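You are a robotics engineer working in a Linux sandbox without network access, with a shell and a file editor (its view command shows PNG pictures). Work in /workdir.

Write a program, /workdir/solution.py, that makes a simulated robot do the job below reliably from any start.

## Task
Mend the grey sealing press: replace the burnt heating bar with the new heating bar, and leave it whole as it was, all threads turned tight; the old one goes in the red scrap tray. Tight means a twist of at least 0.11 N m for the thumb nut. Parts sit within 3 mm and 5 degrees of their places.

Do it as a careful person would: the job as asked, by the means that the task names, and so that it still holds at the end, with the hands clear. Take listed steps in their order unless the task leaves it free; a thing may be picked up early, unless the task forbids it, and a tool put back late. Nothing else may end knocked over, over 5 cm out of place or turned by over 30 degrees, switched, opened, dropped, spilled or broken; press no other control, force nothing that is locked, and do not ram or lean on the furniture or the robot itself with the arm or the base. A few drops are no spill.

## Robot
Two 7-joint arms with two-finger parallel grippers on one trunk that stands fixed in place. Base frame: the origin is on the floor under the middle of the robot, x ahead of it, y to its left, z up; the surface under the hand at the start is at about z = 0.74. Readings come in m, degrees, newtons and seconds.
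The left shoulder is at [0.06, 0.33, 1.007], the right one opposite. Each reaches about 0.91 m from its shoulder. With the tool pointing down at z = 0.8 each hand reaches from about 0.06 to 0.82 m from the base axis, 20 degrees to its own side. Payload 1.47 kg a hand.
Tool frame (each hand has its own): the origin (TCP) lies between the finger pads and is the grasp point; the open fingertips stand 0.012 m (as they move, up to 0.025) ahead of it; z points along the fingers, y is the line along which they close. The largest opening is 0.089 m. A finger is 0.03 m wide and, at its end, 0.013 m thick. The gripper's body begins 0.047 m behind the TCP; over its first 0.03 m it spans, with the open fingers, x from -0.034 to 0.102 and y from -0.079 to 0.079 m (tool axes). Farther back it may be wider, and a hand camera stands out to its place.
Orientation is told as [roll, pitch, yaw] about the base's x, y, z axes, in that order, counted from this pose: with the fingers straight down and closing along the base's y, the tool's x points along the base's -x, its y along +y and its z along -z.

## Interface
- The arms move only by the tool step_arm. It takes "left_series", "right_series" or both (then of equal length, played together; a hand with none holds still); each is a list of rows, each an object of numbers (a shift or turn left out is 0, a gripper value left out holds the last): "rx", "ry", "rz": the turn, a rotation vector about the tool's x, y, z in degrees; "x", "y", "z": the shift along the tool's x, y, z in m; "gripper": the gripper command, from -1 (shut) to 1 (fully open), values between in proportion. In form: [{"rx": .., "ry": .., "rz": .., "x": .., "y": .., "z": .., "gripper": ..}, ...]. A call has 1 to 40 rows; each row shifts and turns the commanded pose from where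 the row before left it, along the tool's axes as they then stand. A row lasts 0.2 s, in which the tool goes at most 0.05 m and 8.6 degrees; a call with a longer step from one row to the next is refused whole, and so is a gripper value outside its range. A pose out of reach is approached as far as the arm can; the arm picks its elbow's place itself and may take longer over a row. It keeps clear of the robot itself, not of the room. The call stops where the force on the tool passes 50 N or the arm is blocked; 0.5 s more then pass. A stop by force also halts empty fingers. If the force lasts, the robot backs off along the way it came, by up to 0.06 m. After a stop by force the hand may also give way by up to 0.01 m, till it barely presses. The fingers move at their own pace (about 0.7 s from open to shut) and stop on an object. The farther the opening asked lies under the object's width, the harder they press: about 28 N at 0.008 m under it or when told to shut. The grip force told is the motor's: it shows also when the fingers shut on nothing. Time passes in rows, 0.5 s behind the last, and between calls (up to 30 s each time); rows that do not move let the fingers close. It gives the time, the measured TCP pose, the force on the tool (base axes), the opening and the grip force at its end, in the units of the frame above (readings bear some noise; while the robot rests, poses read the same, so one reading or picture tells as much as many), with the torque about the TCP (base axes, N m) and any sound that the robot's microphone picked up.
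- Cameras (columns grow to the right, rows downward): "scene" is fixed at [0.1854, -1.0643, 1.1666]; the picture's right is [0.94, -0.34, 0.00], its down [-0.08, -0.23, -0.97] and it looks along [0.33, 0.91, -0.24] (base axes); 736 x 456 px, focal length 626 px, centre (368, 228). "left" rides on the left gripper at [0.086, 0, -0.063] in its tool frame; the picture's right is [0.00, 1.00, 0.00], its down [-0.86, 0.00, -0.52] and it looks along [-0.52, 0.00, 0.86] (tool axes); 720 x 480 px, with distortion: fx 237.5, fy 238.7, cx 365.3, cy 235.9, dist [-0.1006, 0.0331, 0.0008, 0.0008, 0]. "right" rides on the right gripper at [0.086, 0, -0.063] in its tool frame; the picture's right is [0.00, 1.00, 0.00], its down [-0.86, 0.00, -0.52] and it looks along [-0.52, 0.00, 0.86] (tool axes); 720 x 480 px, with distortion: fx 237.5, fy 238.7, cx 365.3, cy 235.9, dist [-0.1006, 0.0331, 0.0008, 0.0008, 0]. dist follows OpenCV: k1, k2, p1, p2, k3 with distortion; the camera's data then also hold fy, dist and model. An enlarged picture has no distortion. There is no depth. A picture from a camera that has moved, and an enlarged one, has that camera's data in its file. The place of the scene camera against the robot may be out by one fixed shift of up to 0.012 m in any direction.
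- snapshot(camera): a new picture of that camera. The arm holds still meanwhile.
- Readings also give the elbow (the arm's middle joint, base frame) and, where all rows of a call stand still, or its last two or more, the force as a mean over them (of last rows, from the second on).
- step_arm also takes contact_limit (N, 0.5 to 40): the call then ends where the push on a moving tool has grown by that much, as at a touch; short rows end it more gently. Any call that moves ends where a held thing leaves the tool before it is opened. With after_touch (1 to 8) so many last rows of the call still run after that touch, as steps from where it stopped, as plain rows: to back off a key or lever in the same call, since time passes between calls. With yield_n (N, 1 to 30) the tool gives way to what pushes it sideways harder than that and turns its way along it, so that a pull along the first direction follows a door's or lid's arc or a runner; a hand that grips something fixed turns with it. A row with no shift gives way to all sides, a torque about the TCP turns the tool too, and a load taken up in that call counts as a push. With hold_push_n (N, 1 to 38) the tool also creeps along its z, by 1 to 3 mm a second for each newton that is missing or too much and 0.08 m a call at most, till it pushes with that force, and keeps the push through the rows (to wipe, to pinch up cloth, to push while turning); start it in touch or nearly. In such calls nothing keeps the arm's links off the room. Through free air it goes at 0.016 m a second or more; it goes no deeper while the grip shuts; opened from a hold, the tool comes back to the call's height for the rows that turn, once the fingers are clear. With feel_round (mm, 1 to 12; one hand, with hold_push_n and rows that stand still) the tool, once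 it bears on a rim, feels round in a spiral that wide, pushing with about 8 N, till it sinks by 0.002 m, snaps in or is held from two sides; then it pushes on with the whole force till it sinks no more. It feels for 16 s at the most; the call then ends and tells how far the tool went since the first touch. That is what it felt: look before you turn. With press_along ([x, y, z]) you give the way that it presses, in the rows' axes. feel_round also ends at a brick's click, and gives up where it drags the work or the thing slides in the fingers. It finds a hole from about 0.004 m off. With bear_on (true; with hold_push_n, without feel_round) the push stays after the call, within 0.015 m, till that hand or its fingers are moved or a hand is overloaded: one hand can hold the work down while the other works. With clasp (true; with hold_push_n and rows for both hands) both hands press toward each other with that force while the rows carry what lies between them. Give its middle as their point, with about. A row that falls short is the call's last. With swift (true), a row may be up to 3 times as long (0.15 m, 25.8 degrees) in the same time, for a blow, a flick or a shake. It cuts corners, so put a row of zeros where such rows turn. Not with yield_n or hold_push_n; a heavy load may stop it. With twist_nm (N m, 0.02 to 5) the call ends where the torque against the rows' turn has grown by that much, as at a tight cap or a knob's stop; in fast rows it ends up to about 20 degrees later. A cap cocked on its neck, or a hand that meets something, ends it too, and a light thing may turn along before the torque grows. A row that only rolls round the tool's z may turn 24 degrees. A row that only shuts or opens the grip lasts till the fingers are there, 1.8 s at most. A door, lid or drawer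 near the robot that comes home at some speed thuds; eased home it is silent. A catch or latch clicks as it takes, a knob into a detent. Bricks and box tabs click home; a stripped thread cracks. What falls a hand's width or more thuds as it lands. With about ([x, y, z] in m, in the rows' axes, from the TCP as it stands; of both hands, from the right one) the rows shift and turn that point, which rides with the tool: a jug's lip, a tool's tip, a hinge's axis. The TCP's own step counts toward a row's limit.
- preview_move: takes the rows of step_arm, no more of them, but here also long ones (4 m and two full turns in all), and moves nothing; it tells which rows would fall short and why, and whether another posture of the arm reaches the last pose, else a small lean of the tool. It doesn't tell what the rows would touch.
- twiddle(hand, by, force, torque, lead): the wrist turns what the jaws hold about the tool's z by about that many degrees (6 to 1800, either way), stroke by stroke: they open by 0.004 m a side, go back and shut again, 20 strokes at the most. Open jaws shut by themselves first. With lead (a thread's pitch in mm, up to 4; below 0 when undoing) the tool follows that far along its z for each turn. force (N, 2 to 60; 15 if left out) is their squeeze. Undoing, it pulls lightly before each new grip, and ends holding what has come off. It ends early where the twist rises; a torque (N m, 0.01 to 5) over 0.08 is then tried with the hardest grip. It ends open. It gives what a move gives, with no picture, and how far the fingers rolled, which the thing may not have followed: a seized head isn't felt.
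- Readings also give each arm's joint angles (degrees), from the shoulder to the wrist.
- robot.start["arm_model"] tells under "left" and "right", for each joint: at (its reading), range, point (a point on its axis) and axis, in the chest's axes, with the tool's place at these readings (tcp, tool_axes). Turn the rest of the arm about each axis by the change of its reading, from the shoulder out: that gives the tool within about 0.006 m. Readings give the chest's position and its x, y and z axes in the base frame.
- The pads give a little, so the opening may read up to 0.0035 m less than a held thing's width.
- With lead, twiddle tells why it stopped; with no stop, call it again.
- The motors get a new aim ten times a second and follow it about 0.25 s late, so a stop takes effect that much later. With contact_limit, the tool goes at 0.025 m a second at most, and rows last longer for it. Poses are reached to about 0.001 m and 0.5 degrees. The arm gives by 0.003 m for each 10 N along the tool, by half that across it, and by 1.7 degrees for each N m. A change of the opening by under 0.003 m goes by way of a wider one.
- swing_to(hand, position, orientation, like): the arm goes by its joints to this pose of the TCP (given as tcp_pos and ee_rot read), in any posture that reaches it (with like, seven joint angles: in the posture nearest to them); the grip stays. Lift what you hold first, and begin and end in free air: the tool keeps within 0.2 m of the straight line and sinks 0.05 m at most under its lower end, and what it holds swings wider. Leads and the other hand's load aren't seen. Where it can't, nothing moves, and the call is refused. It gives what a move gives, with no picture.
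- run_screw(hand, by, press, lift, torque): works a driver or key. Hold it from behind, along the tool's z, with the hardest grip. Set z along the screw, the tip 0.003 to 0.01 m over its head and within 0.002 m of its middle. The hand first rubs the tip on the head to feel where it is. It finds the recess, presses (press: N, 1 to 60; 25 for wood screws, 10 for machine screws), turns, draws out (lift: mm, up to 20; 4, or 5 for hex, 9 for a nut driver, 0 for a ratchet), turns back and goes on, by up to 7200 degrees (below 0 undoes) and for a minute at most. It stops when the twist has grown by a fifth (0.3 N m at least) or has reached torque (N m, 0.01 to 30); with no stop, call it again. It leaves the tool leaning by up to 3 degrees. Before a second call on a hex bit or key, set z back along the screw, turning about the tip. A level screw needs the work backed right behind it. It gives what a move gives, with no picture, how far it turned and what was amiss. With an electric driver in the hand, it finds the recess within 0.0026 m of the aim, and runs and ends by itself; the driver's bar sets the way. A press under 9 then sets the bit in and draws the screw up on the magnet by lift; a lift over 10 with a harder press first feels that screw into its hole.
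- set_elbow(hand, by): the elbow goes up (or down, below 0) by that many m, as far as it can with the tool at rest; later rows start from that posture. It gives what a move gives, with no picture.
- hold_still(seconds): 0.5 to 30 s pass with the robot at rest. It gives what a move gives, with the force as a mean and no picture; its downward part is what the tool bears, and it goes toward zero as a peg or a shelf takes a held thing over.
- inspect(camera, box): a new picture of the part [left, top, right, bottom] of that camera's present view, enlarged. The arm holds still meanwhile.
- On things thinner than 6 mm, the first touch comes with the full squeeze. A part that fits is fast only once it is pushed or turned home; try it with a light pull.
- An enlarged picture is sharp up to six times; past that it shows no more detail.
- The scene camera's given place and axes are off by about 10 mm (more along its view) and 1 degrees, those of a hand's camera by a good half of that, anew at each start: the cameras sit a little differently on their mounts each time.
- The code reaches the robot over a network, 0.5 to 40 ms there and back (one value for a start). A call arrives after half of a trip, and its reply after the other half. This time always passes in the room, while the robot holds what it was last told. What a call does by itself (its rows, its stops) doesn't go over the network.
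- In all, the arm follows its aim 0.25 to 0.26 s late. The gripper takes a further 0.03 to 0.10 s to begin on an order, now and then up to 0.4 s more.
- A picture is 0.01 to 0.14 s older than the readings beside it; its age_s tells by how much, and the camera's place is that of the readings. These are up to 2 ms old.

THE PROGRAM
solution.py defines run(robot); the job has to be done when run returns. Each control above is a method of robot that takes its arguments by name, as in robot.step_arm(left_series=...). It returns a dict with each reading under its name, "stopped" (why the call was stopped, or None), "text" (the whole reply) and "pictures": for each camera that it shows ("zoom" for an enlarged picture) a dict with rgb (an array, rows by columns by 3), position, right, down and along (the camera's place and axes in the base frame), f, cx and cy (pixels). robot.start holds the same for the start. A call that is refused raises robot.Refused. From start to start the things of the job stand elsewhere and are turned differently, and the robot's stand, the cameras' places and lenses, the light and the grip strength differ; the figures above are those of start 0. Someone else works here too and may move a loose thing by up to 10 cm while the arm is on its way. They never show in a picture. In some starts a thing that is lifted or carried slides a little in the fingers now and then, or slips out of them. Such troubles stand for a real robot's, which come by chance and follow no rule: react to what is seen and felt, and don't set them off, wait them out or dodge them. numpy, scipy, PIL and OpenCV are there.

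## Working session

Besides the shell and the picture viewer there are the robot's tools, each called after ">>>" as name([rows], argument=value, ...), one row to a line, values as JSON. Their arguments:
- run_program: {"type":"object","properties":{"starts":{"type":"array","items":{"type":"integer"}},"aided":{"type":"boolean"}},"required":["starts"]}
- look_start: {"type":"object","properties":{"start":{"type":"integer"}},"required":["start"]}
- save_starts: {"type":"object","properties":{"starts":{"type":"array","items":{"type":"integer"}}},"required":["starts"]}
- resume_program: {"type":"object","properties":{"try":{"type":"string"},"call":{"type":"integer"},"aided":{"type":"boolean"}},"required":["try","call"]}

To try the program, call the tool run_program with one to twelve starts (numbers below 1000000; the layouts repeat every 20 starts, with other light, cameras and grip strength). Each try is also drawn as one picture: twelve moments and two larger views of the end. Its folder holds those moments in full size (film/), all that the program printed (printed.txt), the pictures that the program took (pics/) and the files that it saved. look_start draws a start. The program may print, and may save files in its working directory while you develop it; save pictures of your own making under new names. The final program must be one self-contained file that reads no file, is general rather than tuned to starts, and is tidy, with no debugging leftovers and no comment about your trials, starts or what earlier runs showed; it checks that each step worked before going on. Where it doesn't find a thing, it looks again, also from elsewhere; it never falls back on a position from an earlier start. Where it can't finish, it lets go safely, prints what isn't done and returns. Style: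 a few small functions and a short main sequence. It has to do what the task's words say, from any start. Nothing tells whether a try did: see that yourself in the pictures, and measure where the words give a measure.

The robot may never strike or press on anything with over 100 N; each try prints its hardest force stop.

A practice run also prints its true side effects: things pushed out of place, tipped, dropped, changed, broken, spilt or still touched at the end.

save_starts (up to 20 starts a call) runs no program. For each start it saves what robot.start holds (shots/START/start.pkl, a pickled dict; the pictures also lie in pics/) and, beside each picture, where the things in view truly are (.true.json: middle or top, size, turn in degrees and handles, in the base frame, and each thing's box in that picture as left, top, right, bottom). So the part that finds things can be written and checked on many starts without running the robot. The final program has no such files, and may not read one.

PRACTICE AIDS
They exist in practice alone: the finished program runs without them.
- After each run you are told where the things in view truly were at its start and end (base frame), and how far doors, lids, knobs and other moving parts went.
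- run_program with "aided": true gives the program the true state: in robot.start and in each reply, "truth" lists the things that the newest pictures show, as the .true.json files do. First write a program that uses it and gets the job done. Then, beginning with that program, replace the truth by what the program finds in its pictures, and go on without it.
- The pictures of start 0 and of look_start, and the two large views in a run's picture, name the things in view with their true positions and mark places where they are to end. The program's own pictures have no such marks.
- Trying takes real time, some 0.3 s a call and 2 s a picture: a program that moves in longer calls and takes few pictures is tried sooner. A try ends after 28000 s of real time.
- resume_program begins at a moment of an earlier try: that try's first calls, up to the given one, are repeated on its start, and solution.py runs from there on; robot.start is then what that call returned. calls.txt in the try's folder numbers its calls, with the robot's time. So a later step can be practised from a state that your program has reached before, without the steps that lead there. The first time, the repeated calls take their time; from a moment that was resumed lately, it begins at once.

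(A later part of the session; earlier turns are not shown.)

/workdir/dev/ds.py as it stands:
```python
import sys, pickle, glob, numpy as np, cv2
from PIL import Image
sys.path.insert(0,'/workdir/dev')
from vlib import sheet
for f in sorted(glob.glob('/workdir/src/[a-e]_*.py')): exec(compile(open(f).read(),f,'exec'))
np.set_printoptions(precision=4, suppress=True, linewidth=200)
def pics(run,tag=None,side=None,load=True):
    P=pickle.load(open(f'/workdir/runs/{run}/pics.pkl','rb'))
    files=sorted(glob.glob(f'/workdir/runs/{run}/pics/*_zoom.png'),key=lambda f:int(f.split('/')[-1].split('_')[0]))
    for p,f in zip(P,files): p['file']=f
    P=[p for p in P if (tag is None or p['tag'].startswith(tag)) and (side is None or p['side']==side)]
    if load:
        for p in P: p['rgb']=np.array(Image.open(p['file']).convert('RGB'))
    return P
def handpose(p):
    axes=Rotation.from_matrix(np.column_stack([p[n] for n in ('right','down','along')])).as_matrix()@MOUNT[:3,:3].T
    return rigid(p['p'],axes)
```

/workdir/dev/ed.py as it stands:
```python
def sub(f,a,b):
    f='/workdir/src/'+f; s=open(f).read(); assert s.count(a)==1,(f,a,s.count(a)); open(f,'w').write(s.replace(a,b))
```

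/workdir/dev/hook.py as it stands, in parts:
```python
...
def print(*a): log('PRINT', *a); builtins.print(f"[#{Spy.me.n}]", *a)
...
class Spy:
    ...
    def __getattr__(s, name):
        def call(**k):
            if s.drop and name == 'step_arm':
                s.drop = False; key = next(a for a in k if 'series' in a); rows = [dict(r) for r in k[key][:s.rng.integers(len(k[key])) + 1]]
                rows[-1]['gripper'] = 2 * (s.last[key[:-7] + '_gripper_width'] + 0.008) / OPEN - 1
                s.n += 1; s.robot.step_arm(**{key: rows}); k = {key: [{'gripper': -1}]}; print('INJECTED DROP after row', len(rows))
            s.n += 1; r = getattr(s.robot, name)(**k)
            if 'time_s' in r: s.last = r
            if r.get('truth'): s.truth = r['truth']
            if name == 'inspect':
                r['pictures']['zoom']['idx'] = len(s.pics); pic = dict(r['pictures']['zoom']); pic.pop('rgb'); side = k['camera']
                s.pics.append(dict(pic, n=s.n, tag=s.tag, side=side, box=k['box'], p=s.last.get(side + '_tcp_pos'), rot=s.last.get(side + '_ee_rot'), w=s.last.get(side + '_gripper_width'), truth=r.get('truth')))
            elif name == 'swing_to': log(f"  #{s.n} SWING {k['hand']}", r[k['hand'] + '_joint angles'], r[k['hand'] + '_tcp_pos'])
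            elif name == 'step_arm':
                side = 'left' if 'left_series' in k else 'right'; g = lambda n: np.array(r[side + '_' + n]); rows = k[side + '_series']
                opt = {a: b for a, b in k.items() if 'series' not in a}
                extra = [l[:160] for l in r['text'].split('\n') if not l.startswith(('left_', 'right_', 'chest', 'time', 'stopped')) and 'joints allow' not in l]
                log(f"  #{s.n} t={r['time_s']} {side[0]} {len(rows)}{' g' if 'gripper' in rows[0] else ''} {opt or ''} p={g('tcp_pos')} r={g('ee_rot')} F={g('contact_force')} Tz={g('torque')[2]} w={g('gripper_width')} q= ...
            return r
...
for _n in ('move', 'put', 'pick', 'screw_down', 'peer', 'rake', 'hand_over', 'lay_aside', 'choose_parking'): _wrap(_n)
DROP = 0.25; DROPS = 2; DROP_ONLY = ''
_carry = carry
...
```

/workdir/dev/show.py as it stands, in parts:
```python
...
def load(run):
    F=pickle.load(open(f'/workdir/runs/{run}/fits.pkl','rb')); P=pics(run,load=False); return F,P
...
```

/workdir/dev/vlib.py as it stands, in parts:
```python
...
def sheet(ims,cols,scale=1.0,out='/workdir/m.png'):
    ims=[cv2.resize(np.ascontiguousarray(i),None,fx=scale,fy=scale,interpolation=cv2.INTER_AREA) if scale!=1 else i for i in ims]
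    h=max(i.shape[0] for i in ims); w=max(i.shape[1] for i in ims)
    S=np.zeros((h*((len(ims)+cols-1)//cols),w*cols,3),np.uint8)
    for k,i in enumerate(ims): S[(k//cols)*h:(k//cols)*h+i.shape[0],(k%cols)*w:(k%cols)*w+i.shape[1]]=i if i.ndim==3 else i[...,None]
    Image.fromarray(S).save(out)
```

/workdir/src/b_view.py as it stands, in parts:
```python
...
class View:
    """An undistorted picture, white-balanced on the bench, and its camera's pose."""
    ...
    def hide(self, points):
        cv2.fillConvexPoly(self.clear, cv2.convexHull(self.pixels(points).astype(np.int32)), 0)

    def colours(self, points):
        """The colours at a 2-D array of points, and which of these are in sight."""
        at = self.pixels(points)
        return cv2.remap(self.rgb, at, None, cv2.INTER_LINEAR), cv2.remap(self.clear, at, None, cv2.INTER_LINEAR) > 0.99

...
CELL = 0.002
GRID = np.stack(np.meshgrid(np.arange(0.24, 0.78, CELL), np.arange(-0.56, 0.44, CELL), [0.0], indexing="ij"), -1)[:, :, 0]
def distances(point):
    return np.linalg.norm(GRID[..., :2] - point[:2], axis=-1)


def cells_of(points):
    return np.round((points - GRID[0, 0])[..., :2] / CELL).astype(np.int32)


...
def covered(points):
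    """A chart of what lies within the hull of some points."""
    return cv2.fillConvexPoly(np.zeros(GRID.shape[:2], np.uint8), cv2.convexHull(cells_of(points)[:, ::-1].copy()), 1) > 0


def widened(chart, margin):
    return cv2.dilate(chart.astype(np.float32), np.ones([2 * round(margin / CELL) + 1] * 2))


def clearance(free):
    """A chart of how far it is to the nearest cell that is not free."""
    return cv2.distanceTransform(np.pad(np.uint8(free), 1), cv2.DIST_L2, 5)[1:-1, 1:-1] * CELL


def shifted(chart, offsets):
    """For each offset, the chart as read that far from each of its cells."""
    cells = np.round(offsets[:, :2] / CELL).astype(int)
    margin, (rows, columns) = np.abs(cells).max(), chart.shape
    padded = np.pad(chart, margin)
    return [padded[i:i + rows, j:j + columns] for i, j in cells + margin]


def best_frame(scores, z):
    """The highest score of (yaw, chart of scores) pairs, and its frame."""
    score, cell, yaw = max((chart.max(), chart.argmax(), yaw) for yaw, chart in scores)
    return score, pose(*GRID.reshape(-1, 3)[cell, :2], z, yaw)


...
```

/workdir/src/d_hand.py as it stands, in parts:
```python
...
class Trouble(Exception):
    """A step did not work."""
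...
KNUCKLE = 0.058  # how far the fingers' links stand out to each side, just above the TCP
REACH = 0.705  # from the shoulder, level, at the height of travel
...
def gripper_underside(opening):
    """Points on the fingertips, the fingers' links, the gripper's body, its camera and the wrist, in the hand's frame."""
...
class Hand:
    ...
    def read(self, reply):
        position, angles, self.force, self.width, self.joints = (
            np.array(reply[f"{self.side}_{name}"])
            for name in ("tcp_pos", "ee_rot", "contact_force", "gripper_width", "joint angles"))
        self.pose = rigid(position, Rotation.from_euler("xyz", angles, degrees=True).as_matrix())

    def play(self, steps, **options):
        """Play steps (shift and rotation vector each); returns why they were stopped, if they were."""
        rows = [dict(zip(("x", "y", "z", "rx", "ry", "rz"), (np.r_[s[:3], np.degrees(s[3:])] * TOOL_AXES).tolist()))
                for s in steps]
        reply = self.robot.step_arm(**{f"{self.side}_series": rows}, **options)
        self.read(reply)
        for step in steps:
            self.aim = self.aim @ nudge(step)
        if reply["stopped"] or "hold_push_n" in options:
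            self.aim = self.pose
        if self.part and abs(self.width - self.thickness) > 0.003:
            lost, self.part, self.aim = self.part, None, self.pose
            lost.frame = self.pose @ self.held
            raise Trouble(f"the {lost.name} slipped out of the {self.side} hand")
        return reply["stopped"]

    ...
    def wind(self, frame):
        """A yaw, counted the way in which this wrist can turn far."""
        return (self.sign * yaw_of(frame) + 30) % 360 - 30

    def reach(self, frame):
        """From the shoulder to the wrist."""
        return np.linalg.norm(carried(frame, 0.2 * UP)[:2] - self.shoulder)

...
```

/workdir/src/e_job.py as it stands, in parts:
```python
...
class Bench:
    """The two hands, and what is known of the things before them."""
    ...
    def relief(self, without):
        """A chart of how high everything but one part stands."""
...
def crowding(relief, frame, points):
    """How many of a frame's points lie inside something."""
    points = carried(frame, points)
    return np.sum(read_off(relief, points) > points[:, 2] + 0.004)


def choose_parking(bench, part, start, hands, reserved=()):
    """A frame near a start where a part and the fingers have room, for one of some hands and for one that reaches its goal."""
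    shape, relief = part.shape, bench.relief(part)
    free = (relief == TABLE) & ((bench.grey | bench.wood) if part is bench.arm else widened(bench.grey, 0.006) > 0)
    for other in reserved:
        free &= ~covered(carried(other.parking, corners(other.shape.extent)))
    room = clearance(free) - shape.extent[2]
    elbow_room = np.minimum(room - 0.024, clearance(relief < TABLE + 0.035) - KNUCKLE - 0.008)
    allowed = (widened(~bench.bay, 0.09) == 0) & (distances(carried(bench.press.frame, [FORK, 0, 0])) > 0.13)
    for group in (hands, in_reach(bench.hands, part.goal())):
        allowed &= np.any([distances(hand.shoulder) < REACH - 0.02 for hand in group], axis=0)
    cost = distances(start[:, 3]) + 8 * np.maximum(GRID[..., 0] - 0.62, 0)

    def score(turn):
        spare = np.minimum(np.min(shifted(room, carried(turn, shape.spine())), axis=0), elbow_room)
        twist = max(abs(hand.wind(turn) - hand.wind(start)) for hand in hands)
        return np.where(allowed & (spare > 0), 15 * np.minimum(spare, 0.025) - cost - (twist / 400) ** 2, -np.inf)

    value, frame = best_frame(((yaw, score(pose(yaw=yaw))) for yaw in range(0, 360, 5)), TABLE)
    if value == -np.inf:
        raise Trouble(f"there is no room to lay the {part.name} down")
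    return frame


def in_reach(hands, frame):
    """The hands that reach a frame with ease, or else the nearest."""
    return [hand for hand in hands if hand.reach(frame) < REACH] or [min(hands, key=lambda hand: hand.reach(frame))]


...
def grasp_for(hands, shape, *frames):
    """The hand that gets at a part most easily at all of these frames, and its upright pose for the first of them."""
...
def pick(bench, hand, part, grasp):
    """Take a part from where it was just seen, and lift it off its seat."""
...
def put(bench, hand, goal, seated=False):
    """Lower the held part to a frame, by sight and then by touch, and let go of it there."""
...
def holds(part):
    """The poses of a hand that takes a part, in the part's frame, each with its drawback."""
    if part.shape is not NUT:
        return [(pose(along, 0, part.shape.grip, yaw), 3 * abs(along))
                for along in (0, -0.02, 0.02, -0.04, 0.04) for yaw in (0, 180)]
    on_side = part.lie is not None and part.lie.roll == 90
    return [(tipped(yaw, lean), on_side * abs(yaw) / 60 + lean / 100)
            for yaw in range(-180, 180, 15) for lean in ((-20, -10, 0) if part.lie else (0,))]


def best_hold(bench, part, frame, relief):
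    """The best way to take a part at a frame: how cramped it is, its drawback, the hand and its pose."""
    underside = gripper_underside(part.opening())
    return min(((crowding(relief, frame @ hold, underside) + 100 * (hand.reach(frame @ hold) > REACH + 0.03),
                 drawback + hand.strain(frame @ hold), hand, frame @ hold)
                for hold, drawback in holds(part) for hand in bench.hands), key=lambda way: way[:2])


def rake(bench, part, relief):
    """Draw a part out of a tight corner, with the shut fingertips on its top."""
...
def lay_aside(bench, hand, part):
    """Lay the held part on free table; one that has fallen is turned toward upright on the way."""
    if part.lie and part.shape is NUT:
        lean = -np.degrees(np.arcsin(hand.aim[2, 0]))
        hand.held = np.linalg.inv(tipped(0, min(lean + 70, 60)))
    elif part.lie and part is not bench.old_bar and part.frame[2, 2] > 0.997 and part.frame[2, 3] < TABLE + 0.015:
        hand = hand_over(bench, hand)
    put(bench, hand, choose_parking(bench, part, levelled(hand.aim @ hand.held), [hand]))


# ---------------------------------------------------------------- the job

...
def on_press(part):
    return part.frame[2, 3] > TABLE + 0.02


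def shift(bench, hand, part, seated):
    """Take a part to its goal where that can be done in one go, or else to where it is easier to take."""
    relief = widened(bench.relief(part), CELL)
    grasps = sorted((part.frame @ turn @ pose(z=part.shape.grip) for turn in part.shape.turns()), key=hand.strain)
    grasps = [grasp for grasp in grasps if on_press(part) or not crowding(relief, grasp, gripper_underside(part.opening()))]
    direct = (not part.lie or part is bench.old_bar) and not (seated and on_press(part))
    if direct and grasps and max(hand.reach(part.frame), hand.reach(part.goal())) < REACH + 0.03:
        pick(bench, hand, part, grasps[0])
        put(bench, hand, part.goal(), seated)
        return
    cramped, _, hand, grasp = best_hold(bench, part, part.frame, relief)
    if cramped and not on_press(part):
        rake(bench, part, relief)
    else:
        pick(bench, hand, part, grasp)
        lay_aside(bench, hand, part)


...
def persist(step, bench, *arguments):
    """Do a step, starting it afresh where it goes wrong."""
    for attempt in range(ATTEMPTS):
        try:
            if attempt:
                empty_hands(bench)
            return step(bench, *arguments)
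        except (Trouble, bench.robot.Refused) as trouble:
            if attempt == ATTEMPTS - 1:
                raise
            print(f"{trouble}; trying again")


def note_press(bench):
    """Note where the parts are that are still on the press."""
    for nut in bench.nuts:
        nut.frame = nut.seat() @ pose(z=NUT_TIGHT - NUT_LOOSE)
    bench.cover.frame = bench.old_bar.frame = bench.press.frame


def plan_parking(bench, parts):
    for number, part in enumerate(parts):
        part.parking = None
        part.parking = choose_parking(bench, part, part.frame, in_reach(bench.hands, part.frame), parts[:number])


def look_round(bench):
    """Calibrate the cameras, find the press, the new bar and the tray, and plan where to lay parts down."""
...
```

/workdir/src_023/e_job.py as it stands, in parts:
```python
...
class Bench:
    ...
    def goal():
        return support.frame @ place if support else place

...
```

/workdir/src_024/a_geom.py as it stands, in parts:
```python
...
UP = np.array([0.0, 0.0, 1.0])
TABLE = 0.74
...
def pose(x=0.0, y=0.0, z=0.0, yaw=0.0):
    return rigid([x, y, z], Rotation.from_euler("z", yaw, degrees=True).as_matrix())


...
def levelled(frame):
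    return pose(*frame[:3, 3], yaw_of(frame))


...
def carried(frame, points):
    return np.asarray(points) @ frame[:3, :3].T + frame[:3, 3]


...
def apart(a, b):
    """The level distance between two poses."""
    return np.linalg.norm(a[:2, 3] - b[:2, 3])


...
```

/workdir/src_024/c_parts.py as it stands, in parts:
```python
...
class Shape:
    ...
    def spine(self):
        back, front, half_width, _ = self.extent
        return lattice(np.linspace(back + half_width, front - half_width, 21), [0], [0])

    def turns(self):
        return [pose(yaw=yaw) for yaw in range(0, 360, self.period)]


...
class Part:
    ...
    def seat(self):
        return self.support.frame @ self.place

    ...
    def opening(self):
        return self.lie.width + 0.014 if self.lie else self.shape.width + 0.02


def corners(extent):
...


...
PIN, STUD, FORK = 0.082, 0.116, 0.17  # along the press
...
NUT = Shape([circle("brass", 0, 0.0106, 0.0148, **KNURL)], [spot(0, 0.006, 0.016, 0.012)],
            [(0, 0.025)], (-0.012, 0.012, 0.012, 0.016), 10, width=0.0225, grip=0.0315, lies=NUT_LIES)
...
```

```bash
cd /workdir/dev; cat > t2.py <<'EOF'
from ds import *
import time,sys,types
C=pickle.load(open('c4.pkl','rb'))
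def sv(s):
    if s<12:
        out=[]
        for side in ('left','right'):
            p=pics(f'015_start{s}','survey',side)[0]; out.append(View(p,handpose(p)@C[s,side][0],C[s,side][1]))
        return out
    P=pics(f'027_start{s}',load=False); out=[]
    for i,cam,tint,hid in pickle.load(open(f'/workdir/runs/027_start{s}/sv.pkl','rb')):
        p=dict(P[i]); p['rgb']=np.array(Image.open(p['file']).convert('RGB')); v=View(p,cam,tint)
        for h in hid: v.hide(h)
        out.append(v)
    return out
FAKE=types.SimpleNamespace(start=pickle.load(open('../shots/0/start.pkl','rb')))
Hand.calibrate=lambda *a:None
def bench_for(s):
    a,b=sv(s); B=Bench(FAKE); B.survey=lambda n:[a,b]; look_round(B); return B,a,b
if __name__=='__main__':
  ims=[]
  for s in range(*map(int,sys.argv[1:3])):
    t0=time.time(); out=[]
    try:
        B,a,b=bench_for(s); B.arm.frame=B.arm.parking; note_press(B); plan_parking(B,[B.cover,*B.nuts])
    except Trouble as e: print(s,e); continue
    t1=time.time()
    G=GRID+UP*TABLE; im=np.where((GRID[...,1]>0)[...,None],a.colours(G)[0],b.colours(G)[0]); im=im*170; im[B.grey|B.wood]*=[0.8,1.1,0.8]; im[B.ground>0.8]*=[1.2,0.6,0.6]; im=np.clip(im,0,255).astype(np.uint8)
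    def draw(part,f,c): cv2.polylines(im,[cv2.convexHull(cells_of(carried(f,corners(part.shape.extent)))[:,::-1].copy())],True,c,1)
    for part in B.parts:
        if part.parking is not None: draw(part,part.parking,(0,0,255)); part.frame=part.parking
    B.old_bar.frame=B.old_bar.seat()
    for part in B.parts[:5]:
        rel=widened(B.relief(part),CELL)
        out.append(str([int(crowding(rel,part.frame@t@pose(z=part.shape.grip),gripper_underside(part.opening()))) for t in part.shape.turns()[::9 if part.shape is NUT else 1]]))
    out.append('reach L %.3f R %.3f'%tuple(h.reach(B.press.frame) for h in B.hands))
    for part,c in ((B.arm,(255,0,255)),(B.cover,(255,255,0)),(B.new_bar,(0,255,255)),(B.nuts[0],(255,255,255))):
        for h in B.hands:
          try: draw(part,choose_parking(B,part,B.press.frame,[h]),c)
          except Trouble as e: out.append(h.side+' no room '+part.name)
    print(s,' | '.join(out),'%.1f %.1f'%(t1-t0,time.time()-t1))
    ims.append(im[::-1,::-1])
  sheet(ims,4,1.0)
EOF
python t2.py 0 20
```

```text
0 [0] | [0, 0, 0, 0] | [0, 0, 0, 0] | [0, 0] | [0, 0] | reach L 0.631 R 0.682 | left no room press arm 4.8 4.2
1 [0] | [0, 0, 0, 0] | [0, 0, 0, 0] | [0, 0] | [0, 0] | reach L 0.539 R 0.630 | left no room press arm 4.6 4.3
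2 [0] | [0, 0, 0, 0] | [0, 0, 0, 0] | [0, 0] | [0, 0] | reach L 0.682 R 0.610 | left no room press arm 5.0 4.4
3 [0] | [0, 0, 0, 0] | [0, 0, 0, 0] | [0, 0] | [0, 0] | reach L 0.682 R 0.622 | left no room press arm 5.2 4.5
4 [0] | [0, 0, 0, 0] | [0, 2, 0, 2] | [0, 0] | [0, 0] | reach L 0.641 R 0.653 | left no room cloth cover | left no room new heating bar | left no room thumb nut 4.9 4.3
5 [0] | [0, 0, 0, 0] | [0, 0, 0, 0] | [0, 0] | [0, 0] | reach L 0.603 R 0.696 | left no room press arm 5.1 4.4
6 [0] | [0, 0, 0, 0] | [0, 0, 0, 0] | [0, 0] | [0, 0] | reach L 0.614 R 0.657 | left no room press arm | left no room cloth cover 5.1 4.4
7 [0] | [0, 0, 0, 0] | [0, 0, 0, 0] | [0, 0] | [0, 0] | reach L 0.598 R 0.594 | left no room press arm 5.0 4.3
8 [0] | [0, 0, 0, 0] | [0, 2, 0, 2] | [0, 0] | [0, 0] | reach L 0.603 R 0.663 | left no room press arm 5.0 4.3
9 [0] | [1, 0, 1, 0] | [0, 0, 0, 0] | [1, 1] | [0, 0] | reach L 0.667 R 0.651 | left no room press arm 4.9 4.1
10 [0] | [0, 0, 0, 0] | [0, 0, 0, 0] | [0, 0] | [0, 0] | reach L 0.604 R 0.575 | left no room press arm 4.6 4.2
11 [0] | [0, 0, 0, 0] | [0, 0, 0, 0] | [0, 0] | [0, 0] | reach L 0.680 R 0.577 | left no room press arm 5.0 4.3
12 [0] | [0, 0, 0, 0] | [0, 0, 0, 0] | [0, 0] | [0, 0] | reach L 0.593 R 0.644 | left no room press arm 4.8 4.1
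13 [0] | [0, 0, 0, 0] | [0, 0, 0, 0] | [0, 0] | [0, 0] | reach L 0.684 R 0.608 | left no room press arm 5.0 4.2
14 [0] | [0, 0, 0, 0] | [0, 0, 0, 0] | [0, 0] | [0, 0] | reach L 0.701 R 0.556 | left no room press arm 4.9 4.2
15 [0] | [1, 0, 1, 0] | [1, 0, 1, 0] | [1, 1] | [0, 0] | reach L 0.557 R 0.611 | left no room new heating bar 4.8 4.5
16 [0] | [0, 0, 0, 0] | [0, 0, 0, 0] | [0, 0] | [0, 0] | reach L 0.655 R 0.548 | left no room press arm | left no room new heating bar 5.6 4.6
17 [0] | [0, 0, 0, 0] | [0, 0, 0, 0] | [0, 0] | [0, 0] | reach L 0.683 R 0.631 | left no room press arm 5.2 4.4
18 [0] | [0, 0, 0, 0] | [0, 0, 0, 0] | [0, 0] | [0, 0] | reach L 0.622 R 0.594 | left no room press arm 5.1 4.5
19 [0] | [0, 0, 0, 0] | [0, 0, 0, 0] | [0, 0] | [0, 0] | reach L 0.630 R 0.636 | left no room press arm 5.1 4.2
```

View /workdir/m.png

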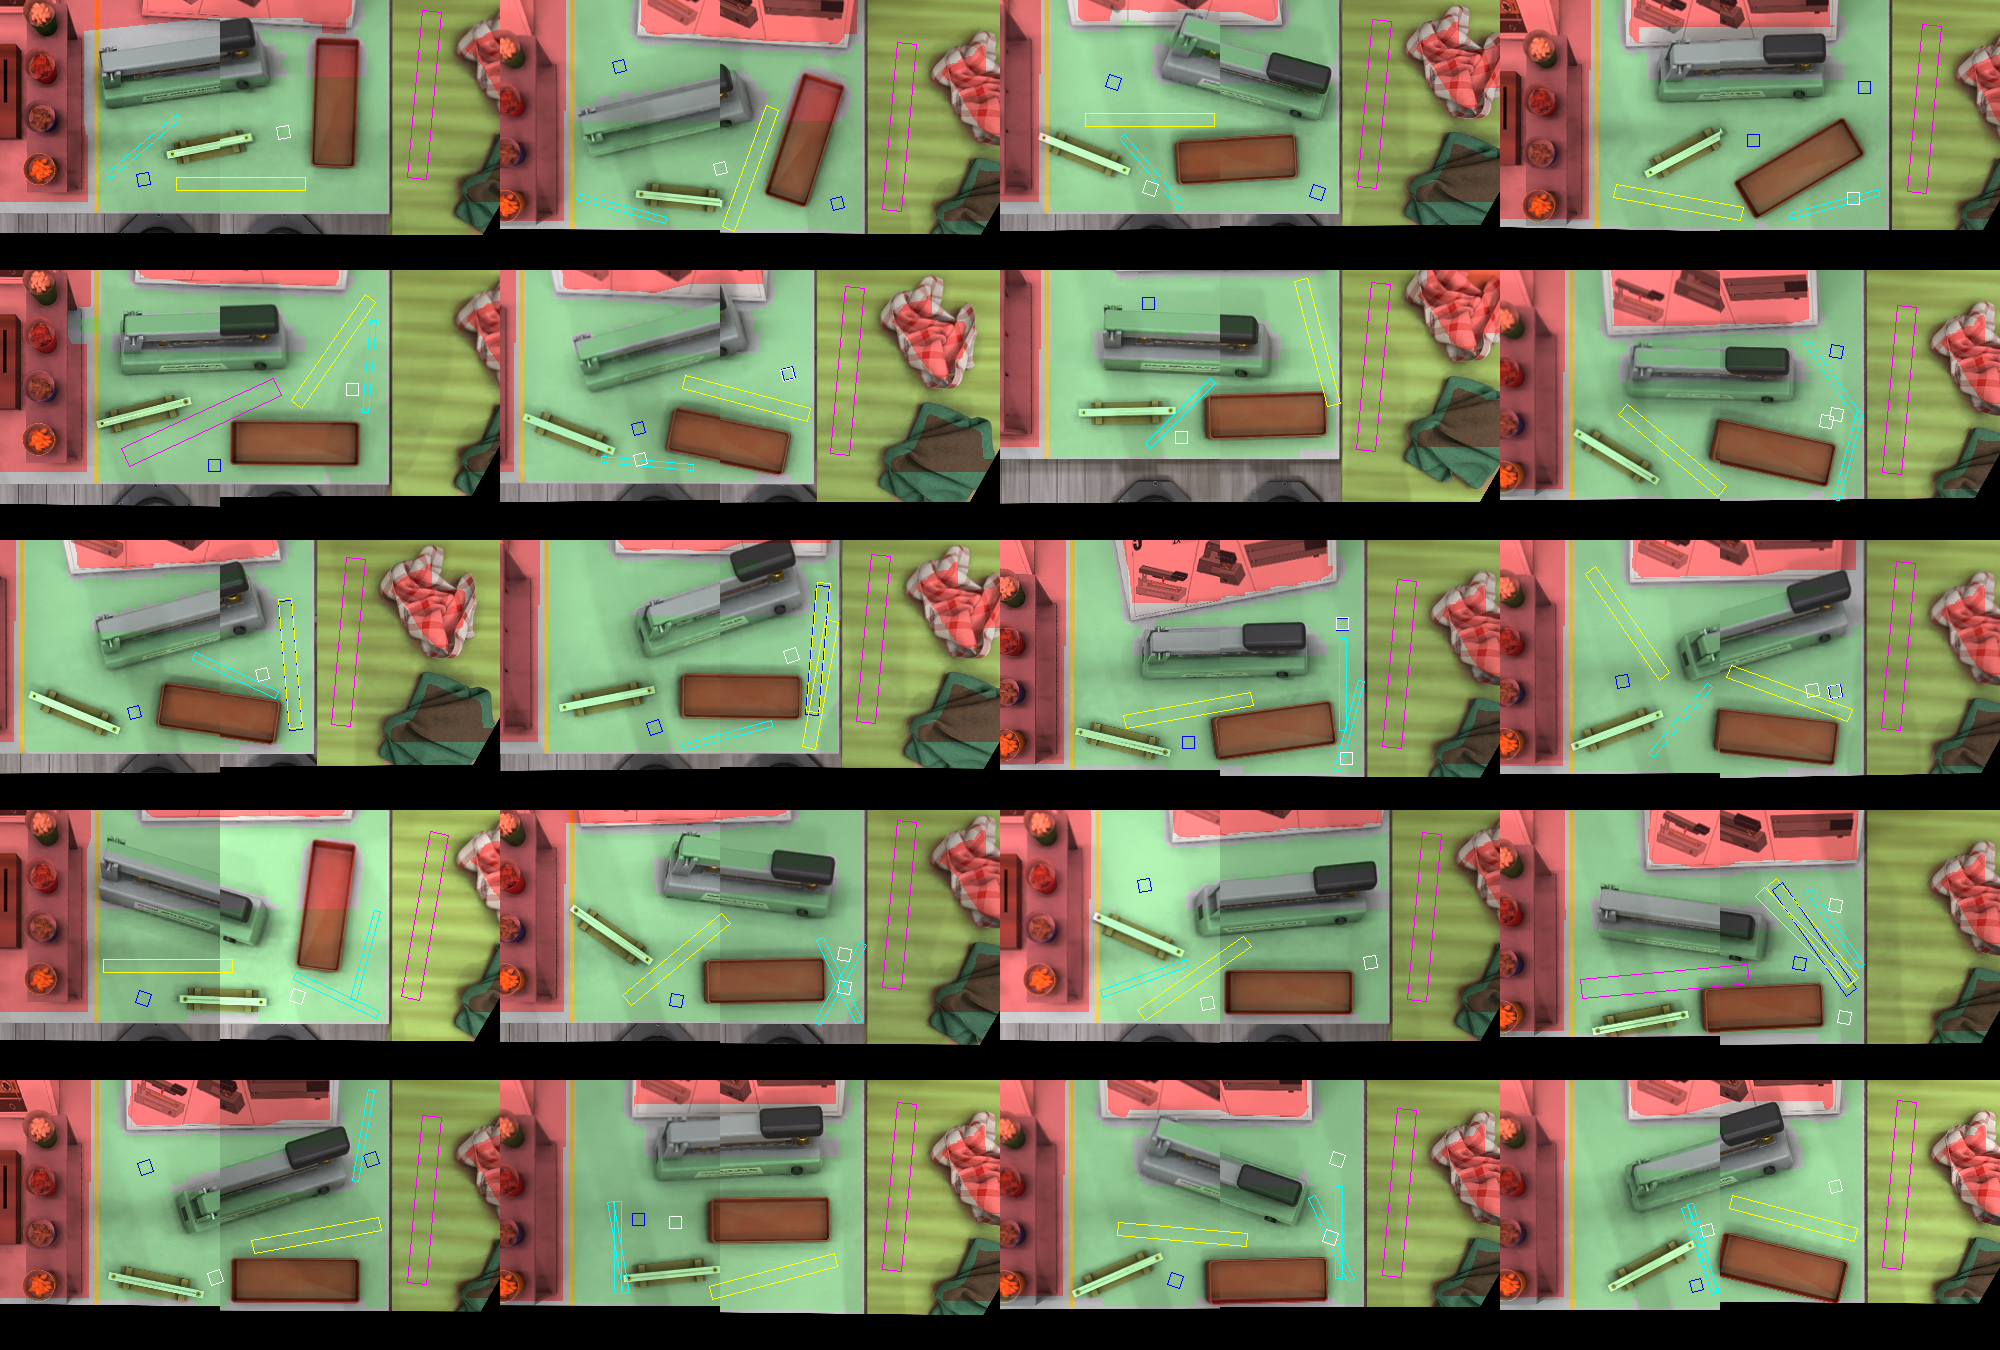

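```bash
cd /workdir; for d in runs/01[6-9]_* runs/02[0-4]_*; do [ -f $d/printed.txt ] && echo "$(basename $d): $(grep -h 'slipped\|INJECTED' $d/printed.txt | sed -e 's/; trying again//; s/slipped out of the//; s/INJECTED DROP after row/INJ/; s/ hand//; s/the //' | tr '\n' ';' | cut -c1-260)"; done
```

```text
016_start0: 
016_start1: 
016_start12: 
016_start14: [#91] The press is not mended: press arm  right;
016_start3: [#344] cloth cover  right;
016_start6: 
017_start6: 
018_start0: [#513] thumb nut  right;
018_start1: [#424] new heating bar  left;[#977] press arm  right;
018_start12: [#1272] press arm  right;
018_start14: [#172] thumb nut  right;
018_start3: 
018_start6: 
019_start100: 
019_start101: [#828] press arm  right;
019_start103: 
019_start106: [#240] thumb nut  left;[#292] cloth cover  right;
019_start112: 
019_start114: 
020_start100: 
021_start100: 
022_start100: 
023_start100: 
024_start120: [#326] INJ 7;[#327] burnt heating bar  right;[#416] burnt heating bar  left;
024_start121: 
024_start122: 
024_start123: [#38] INJ 25;[#39] press arm  right;[#108] INJ 10;[#109] press arm  left;
024_start124: [#628] INJ 11;[#629] thumb nut  left;[#665] INJ 2;[#666] thumb nut  left;
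024_start125: [#141] INJ 2;[#142] thumb nut  right;[#503] INJ 7;[#504] thumb nut  right;
024_start127: [#240] INJ 9;[#241] thumb nut  left;[#294] INJ 4;[#295] thumb nut  left;
024_start128: [#143] INJ 4;[#144] thumb nut  right;[#452] INJ 5;[#453] cloth cover  left;
024_start129: [#141] thumb nut  right;[#197] INJ 13;[#198] thumb nut  right;[#390] cloth cover  right;[#534] INJ 11;[#535] new heating bar  left;
024_start130: [#251] INJ 8;[#252] thumb nut  left;[#1337] INJ 3;[#1338] cloth cover  left;
```

```bash
cd /workdir/dev; cat ed.py; python - <<'EOF'
from ed import sub
sub('e_job.py','''    room = clearance(free) - shape.extent[2]
    elbow_room = np.minimum(room - 0.024, clearance(relief < TABLE + 0.035) - KNUCKLE - 0.008)
''','''    room, underside = clearance(free), gripper_underside(shape.width + 0.02)
    needs = ((room - shape.extent[2], shape.spine()), (room - 0.004, underside[underside[:, 2] == -0.017]),
             (clearance(relief < TABLE + 0.035) - 0.006, underside[underside[:, 1] ** 2 == KNUCKLE ** 2]))
''')
sub('e_job.py','''        spare = np.minimum(np.min(shifted(room, carried(turn, shape.spine())), axis=0), elbow_room)
''','''        spare = np.min([layer for chart, points in needs for layer in shifted(chart, carried(turn, points))], axis=0)
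''')
sub('e_job.py','''        return [(pose(along, 0, part.shape.grip, yaw), 3 * abs(along))
                for along in (0, -0.02, 0.02, -0.04, 0.04) for yaw in (0, 180)]
''','''        return [(pose(along, 0, part.shape.grip, yaw), 3 * abs(along))
                for along in (0, -0.02, 0.02, -0.04, 0.04) for yaw in range(0, 360, 180 if part.lie else part.shape.period)]
''')
sub('e_job.py','''    grasps = sorted((part.frame @ turn @ pose(z=part.shape.grip) for turn in part.shape.turns()), key=hand.strain)
    grasps = [grasp for grasp in grasps if on_press(part) or not crowding(relief, grasp, gripper_underside(part.opening()))]
    direct = (not part.lie or part is bench.old_bar) and not (seated and on_press(part))
    if direct and grasps and max(hand.reach(part.frame), hand.reach(part.goal())) < REACH + 0.03:
        pick(bench, hand, part, grasps[0])
        put(bench, hand, part.goal(), seated)
        return
    cramped, _, hand, grasp = best_hold(bench, part, part.frame, relief)
    if cramped and not on_press(part):
        rake(bench, part, relief)
''','''    cramped, _, _, grasp = best_hold([hand], part, part.frame, relief)
    direct = (not part.lie or part is bench.old_bar) and not (seated and on_press(part))
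    if direct and not cramped and hand.reach(part.goal()) < REACH + 0.03:
        pick(bench, hand, part, grasp)
        put(bench, hand, part.goal(), seated)
        return
    cramped, _, hand, grasp = best_hold(bench.hands, part, part.frame, relief)
    if cramped and not on_press(part):
        rake(bench, part, relief)
''')
EOF
grep -n "best_hold" ../src/e_job.py
```

```text
def sub(f,a,b):
    f='/workdir/src/'+f; s=open(f).read(); assert s.count(a)==1,(f,a,s.count(a)); open(f,'w').write(s.replace(a,b))
396:def best_hold(bench, part, frame, relief):
416:        return (swept / 4 + sum(min(best_hold(bench, part, end, chart)[0], 8) for chart in (relief, wider))
501:    cramped, _, _, grasp = best_hold([hand], part, part.frame, relief)
507:    cramped, _, hand, grasp = best_hold(bench.hands, part, part.frame, relief)
```

```bash
cd /workdir/dev; python - <<'EOF'
from ed import sub
sub('e_job.py','''    if direct and not cramped and hand.reach(part.goal()) < REACH + 0.03:
''','''    if direct and (on_press(part) or not cramped) and max(hand.reach(part.frame), hand.reach(part.goal())) < REACH + 0.03:
''')
sub('e_job.py','def best_hold(bench, part, frame, relief):','def best_hold(hands, part, frame, relief):')
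sub('e_job.py','for hold, drawback in holds(part) for hand in bench.hands), key','for hold, drawback in holds(part) for hand in hands), key')
sub('e_job.py','min(best_hold(bench, part, end, chart)[0], 8)','min(best_hold(bench.hands, part, end, chart)[0], 8)')
s=open('t2.py').read()
a=s.index("    for part in B.parts:\n"); b=s.index("    print(s,' | '")
s=s[:a]+'''    def emergency(part,c):
        for h in B.hands:
          try: draw(part,choose_parking(B,part,B.press.frame,[h]),c)
          except Trouble as e: out.append(h.side+' no room '+part.name)
    def check(part):
        rel=widened(B.relief(part),CELL); h=grasp_for(B.hands,part.shape,part.frame,part.seat())[0]; c,_,_,g=best_hold([h],part,part.frame,rel)
        out.append('%d%s'%(c,'' if apart(g,part.frame)<0.001 else ' off'))
    pk=B.arm.parking; B.arm.parking=None; emergency(B.arm,(255,0,255)); B.arm.parking=pk
    for q in B.nuts: q.frame=q.parking
    check(B.cover); emergency(B.cover,(255,255,0))
    for part in B.parts:
        if part.parking is not None: draw(part,part.parking,(0,0,255)); part.frame=part.parking
    check(B.old_bar); B.old_bar.frame=B.old_bar.seat()
    for part in B.parts[:5]: check(part)
    emergency(B.new_bar,(0,255,255)); emergency(B.nuts[0],(255,255,255))
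'''+s[b:]
open('t2.py','w').write(s)
EOF
python t2.py 0 20
```

```text
0 0 | 0 | 0 | 0 | 0 | 0 | 0 6.3 6.3
1 0 | 0 | 0 | 0 | 0 | 0 | 0 6.1 6.0
2 0 | 0 | 0 | 0 | 0 | 0 | 0 5.9 6.0
3 0 | 0 | 0 | 0 | 0 | 0 | 0 6.3 6.2
4 0 | 0 | 0 | 0 | 0 | 0 | 0 6.4 6.1
5 0 | 0 | 0 | 0 | 0 | 0 | 0 6.0 6.3
6 0 | left no room cloth cover | 0 | 0 | 0 | 0 | 0 | 0 6.3 6.2
7 0 | left no room cloth cover | 0 | 0 | 0 | 0 | 0 | 0 6.7 7.1
8 0 | 0 | 0 | 0 | 0 | 0 | 0 | right no room new heating bar 7.2 6.4
9 0 | left no room cloth cover | 0 | 0 | 0 | 0 | 0 | 0 6.0 6.0
10 0 | 0 | 0 | 0 | 0 | 0 | 0 5.9 6.1
11 0 | 0 | 0 | 0 | 0 | 0 | 0 6.1 6.3
12 0 | 0 | 0 | 0 | 0 | 0 | 0 6.3 6.4
13 0 | 0 | 0 | 0 | 0 | 0 | 0 6.3 6.3
14 0 | 0 | 0 | 0 | 0 | 0 | 0 6.4 6.2
15 0 | 0 | 0 | 0 | 0 | 0 | 0 6.4 6.3
16 0 | 0 | 0 | 0 | 0 | 0 | 0 6.5 6.6
17 0 | 0 | 0 | 0 | 0 | 0 | 0 6.5 6.7
18 0 | 0 | 0 | 0 | 0 | 0 | 0 6.4 6.5
19 0 | 0 | 0 | 0 | 0 | 0 | 0 6.3 6.3
```

```bash
cd /workdir/dev; python - <<'EOF'
from ed import sub
s=open('/workdir/src/e_job.py').read()
a=s.index("def choose_parking("); b=s.index("def in_reach(")
s=s[:a]+'''def choose_parking(bench, part, start, hands, reserved=()):
    """A frame near a start where one of some hands can lay a part down, and it is easy to take up again."""
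    shape, relief = part.shape, bench.relief(part)
    free = (relief == TABLE) & ((bench.grey | bench.wood) if part is bench.arm else widened(bench.grey, 0.006) > 0)
    for other in reserved:
        free &= ~covered(carried(other.parking, corners(other.shape.extent)))
    room, underside = clearance(free), gripper_underside(shape.width + 0.02)
    needs = ((room - shape.extent[2], shape.spine()), (room - 0.004, underside[underside[:, 2] == -0.017]),
             (clearance(relief < TABLE + 0.035) - 0.006, underside[np.abs(underside[:, 1]) == KNUCKLE]))
    at_hand, handy = (np.any([distances(hand.shoulder) < REACH - 0.02 for hand in group], axis=0)
                      for group in (hands, in_reach(bench.hands, part.goal())))
    allowed = at_hand & (widened(~bench.bay, 0.09) == 0) & (distances(carried(bench.press.frame, [FORK, 0, 0])) > 0.13)
    cost = distances(start[:, 3]) + 8 * np.maximum(GRID[..., 0] - 0.62, 0) + 2 * ~handy

    def score(turn):
        spare = np.min([layer for chart, points in needs for layer in shifted(chart, carried(turn, points))], axis=0)
        twist = max(abs(hand.wind(turn) - hand.wind(start)) for hand in hands)
        merit = 15 * np.minimum(spare, 0.025) + 4 * (spare > 0) - cost - (twist / 400) ** 2
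        return np.where(allowed & (spare > -0.01), merit, -np.inf)

    value, frame = best_frame(((yaw, score(pose(yaw=yaw))) for yaw in range(0, 360, 5)), TABLE)
    if value == -np.inf:
        raise Trouble(f"there is no room to lay the {part.name} down")
    return frame


'''+s[b:]
open('/workdir/src/e_job.py','w').write(s)
sub('e_job.py','''    put(bench, hand, choose_parking(bench, part, levelled(hand.aim @ hand.held), [hand]))


# ---''','''    place = choose_parking(bench, part, levelled(hand.aim @ hand.held), [hand])
    if part is bench.cover and part.parking is not None:
        part.parking = place
    put(bench, hand, place)


# ---''')
EOF
python t2.py 4 10; cd ..; sed -i "s/^DROP = 0.25; DROPS = 2/DROP = 0; DROPS = 2/" dev/hook.py; ./mk.sh
```

```text
4 0 | 0 | 0 | 0 | 0 | 0 | 0 6.2 6.5
5 0 | 0 | 0 | 0 | 0 | 0 | 0 6.8 6.3
6 0 | 0 | 0 | 0 | 0 | 0 | 0 6.7 6.5
7 0 | 0 | 0 | 0 | 0 | 0 | 0 6.2 6.8
8 0 | 0 | 0 | 0 | 0 | 0 | 0 6.7 6.4
9 0 | 0 | 0 | 0 | 0 | 0 | 0 6.2 6.1
1339 solution.py
```

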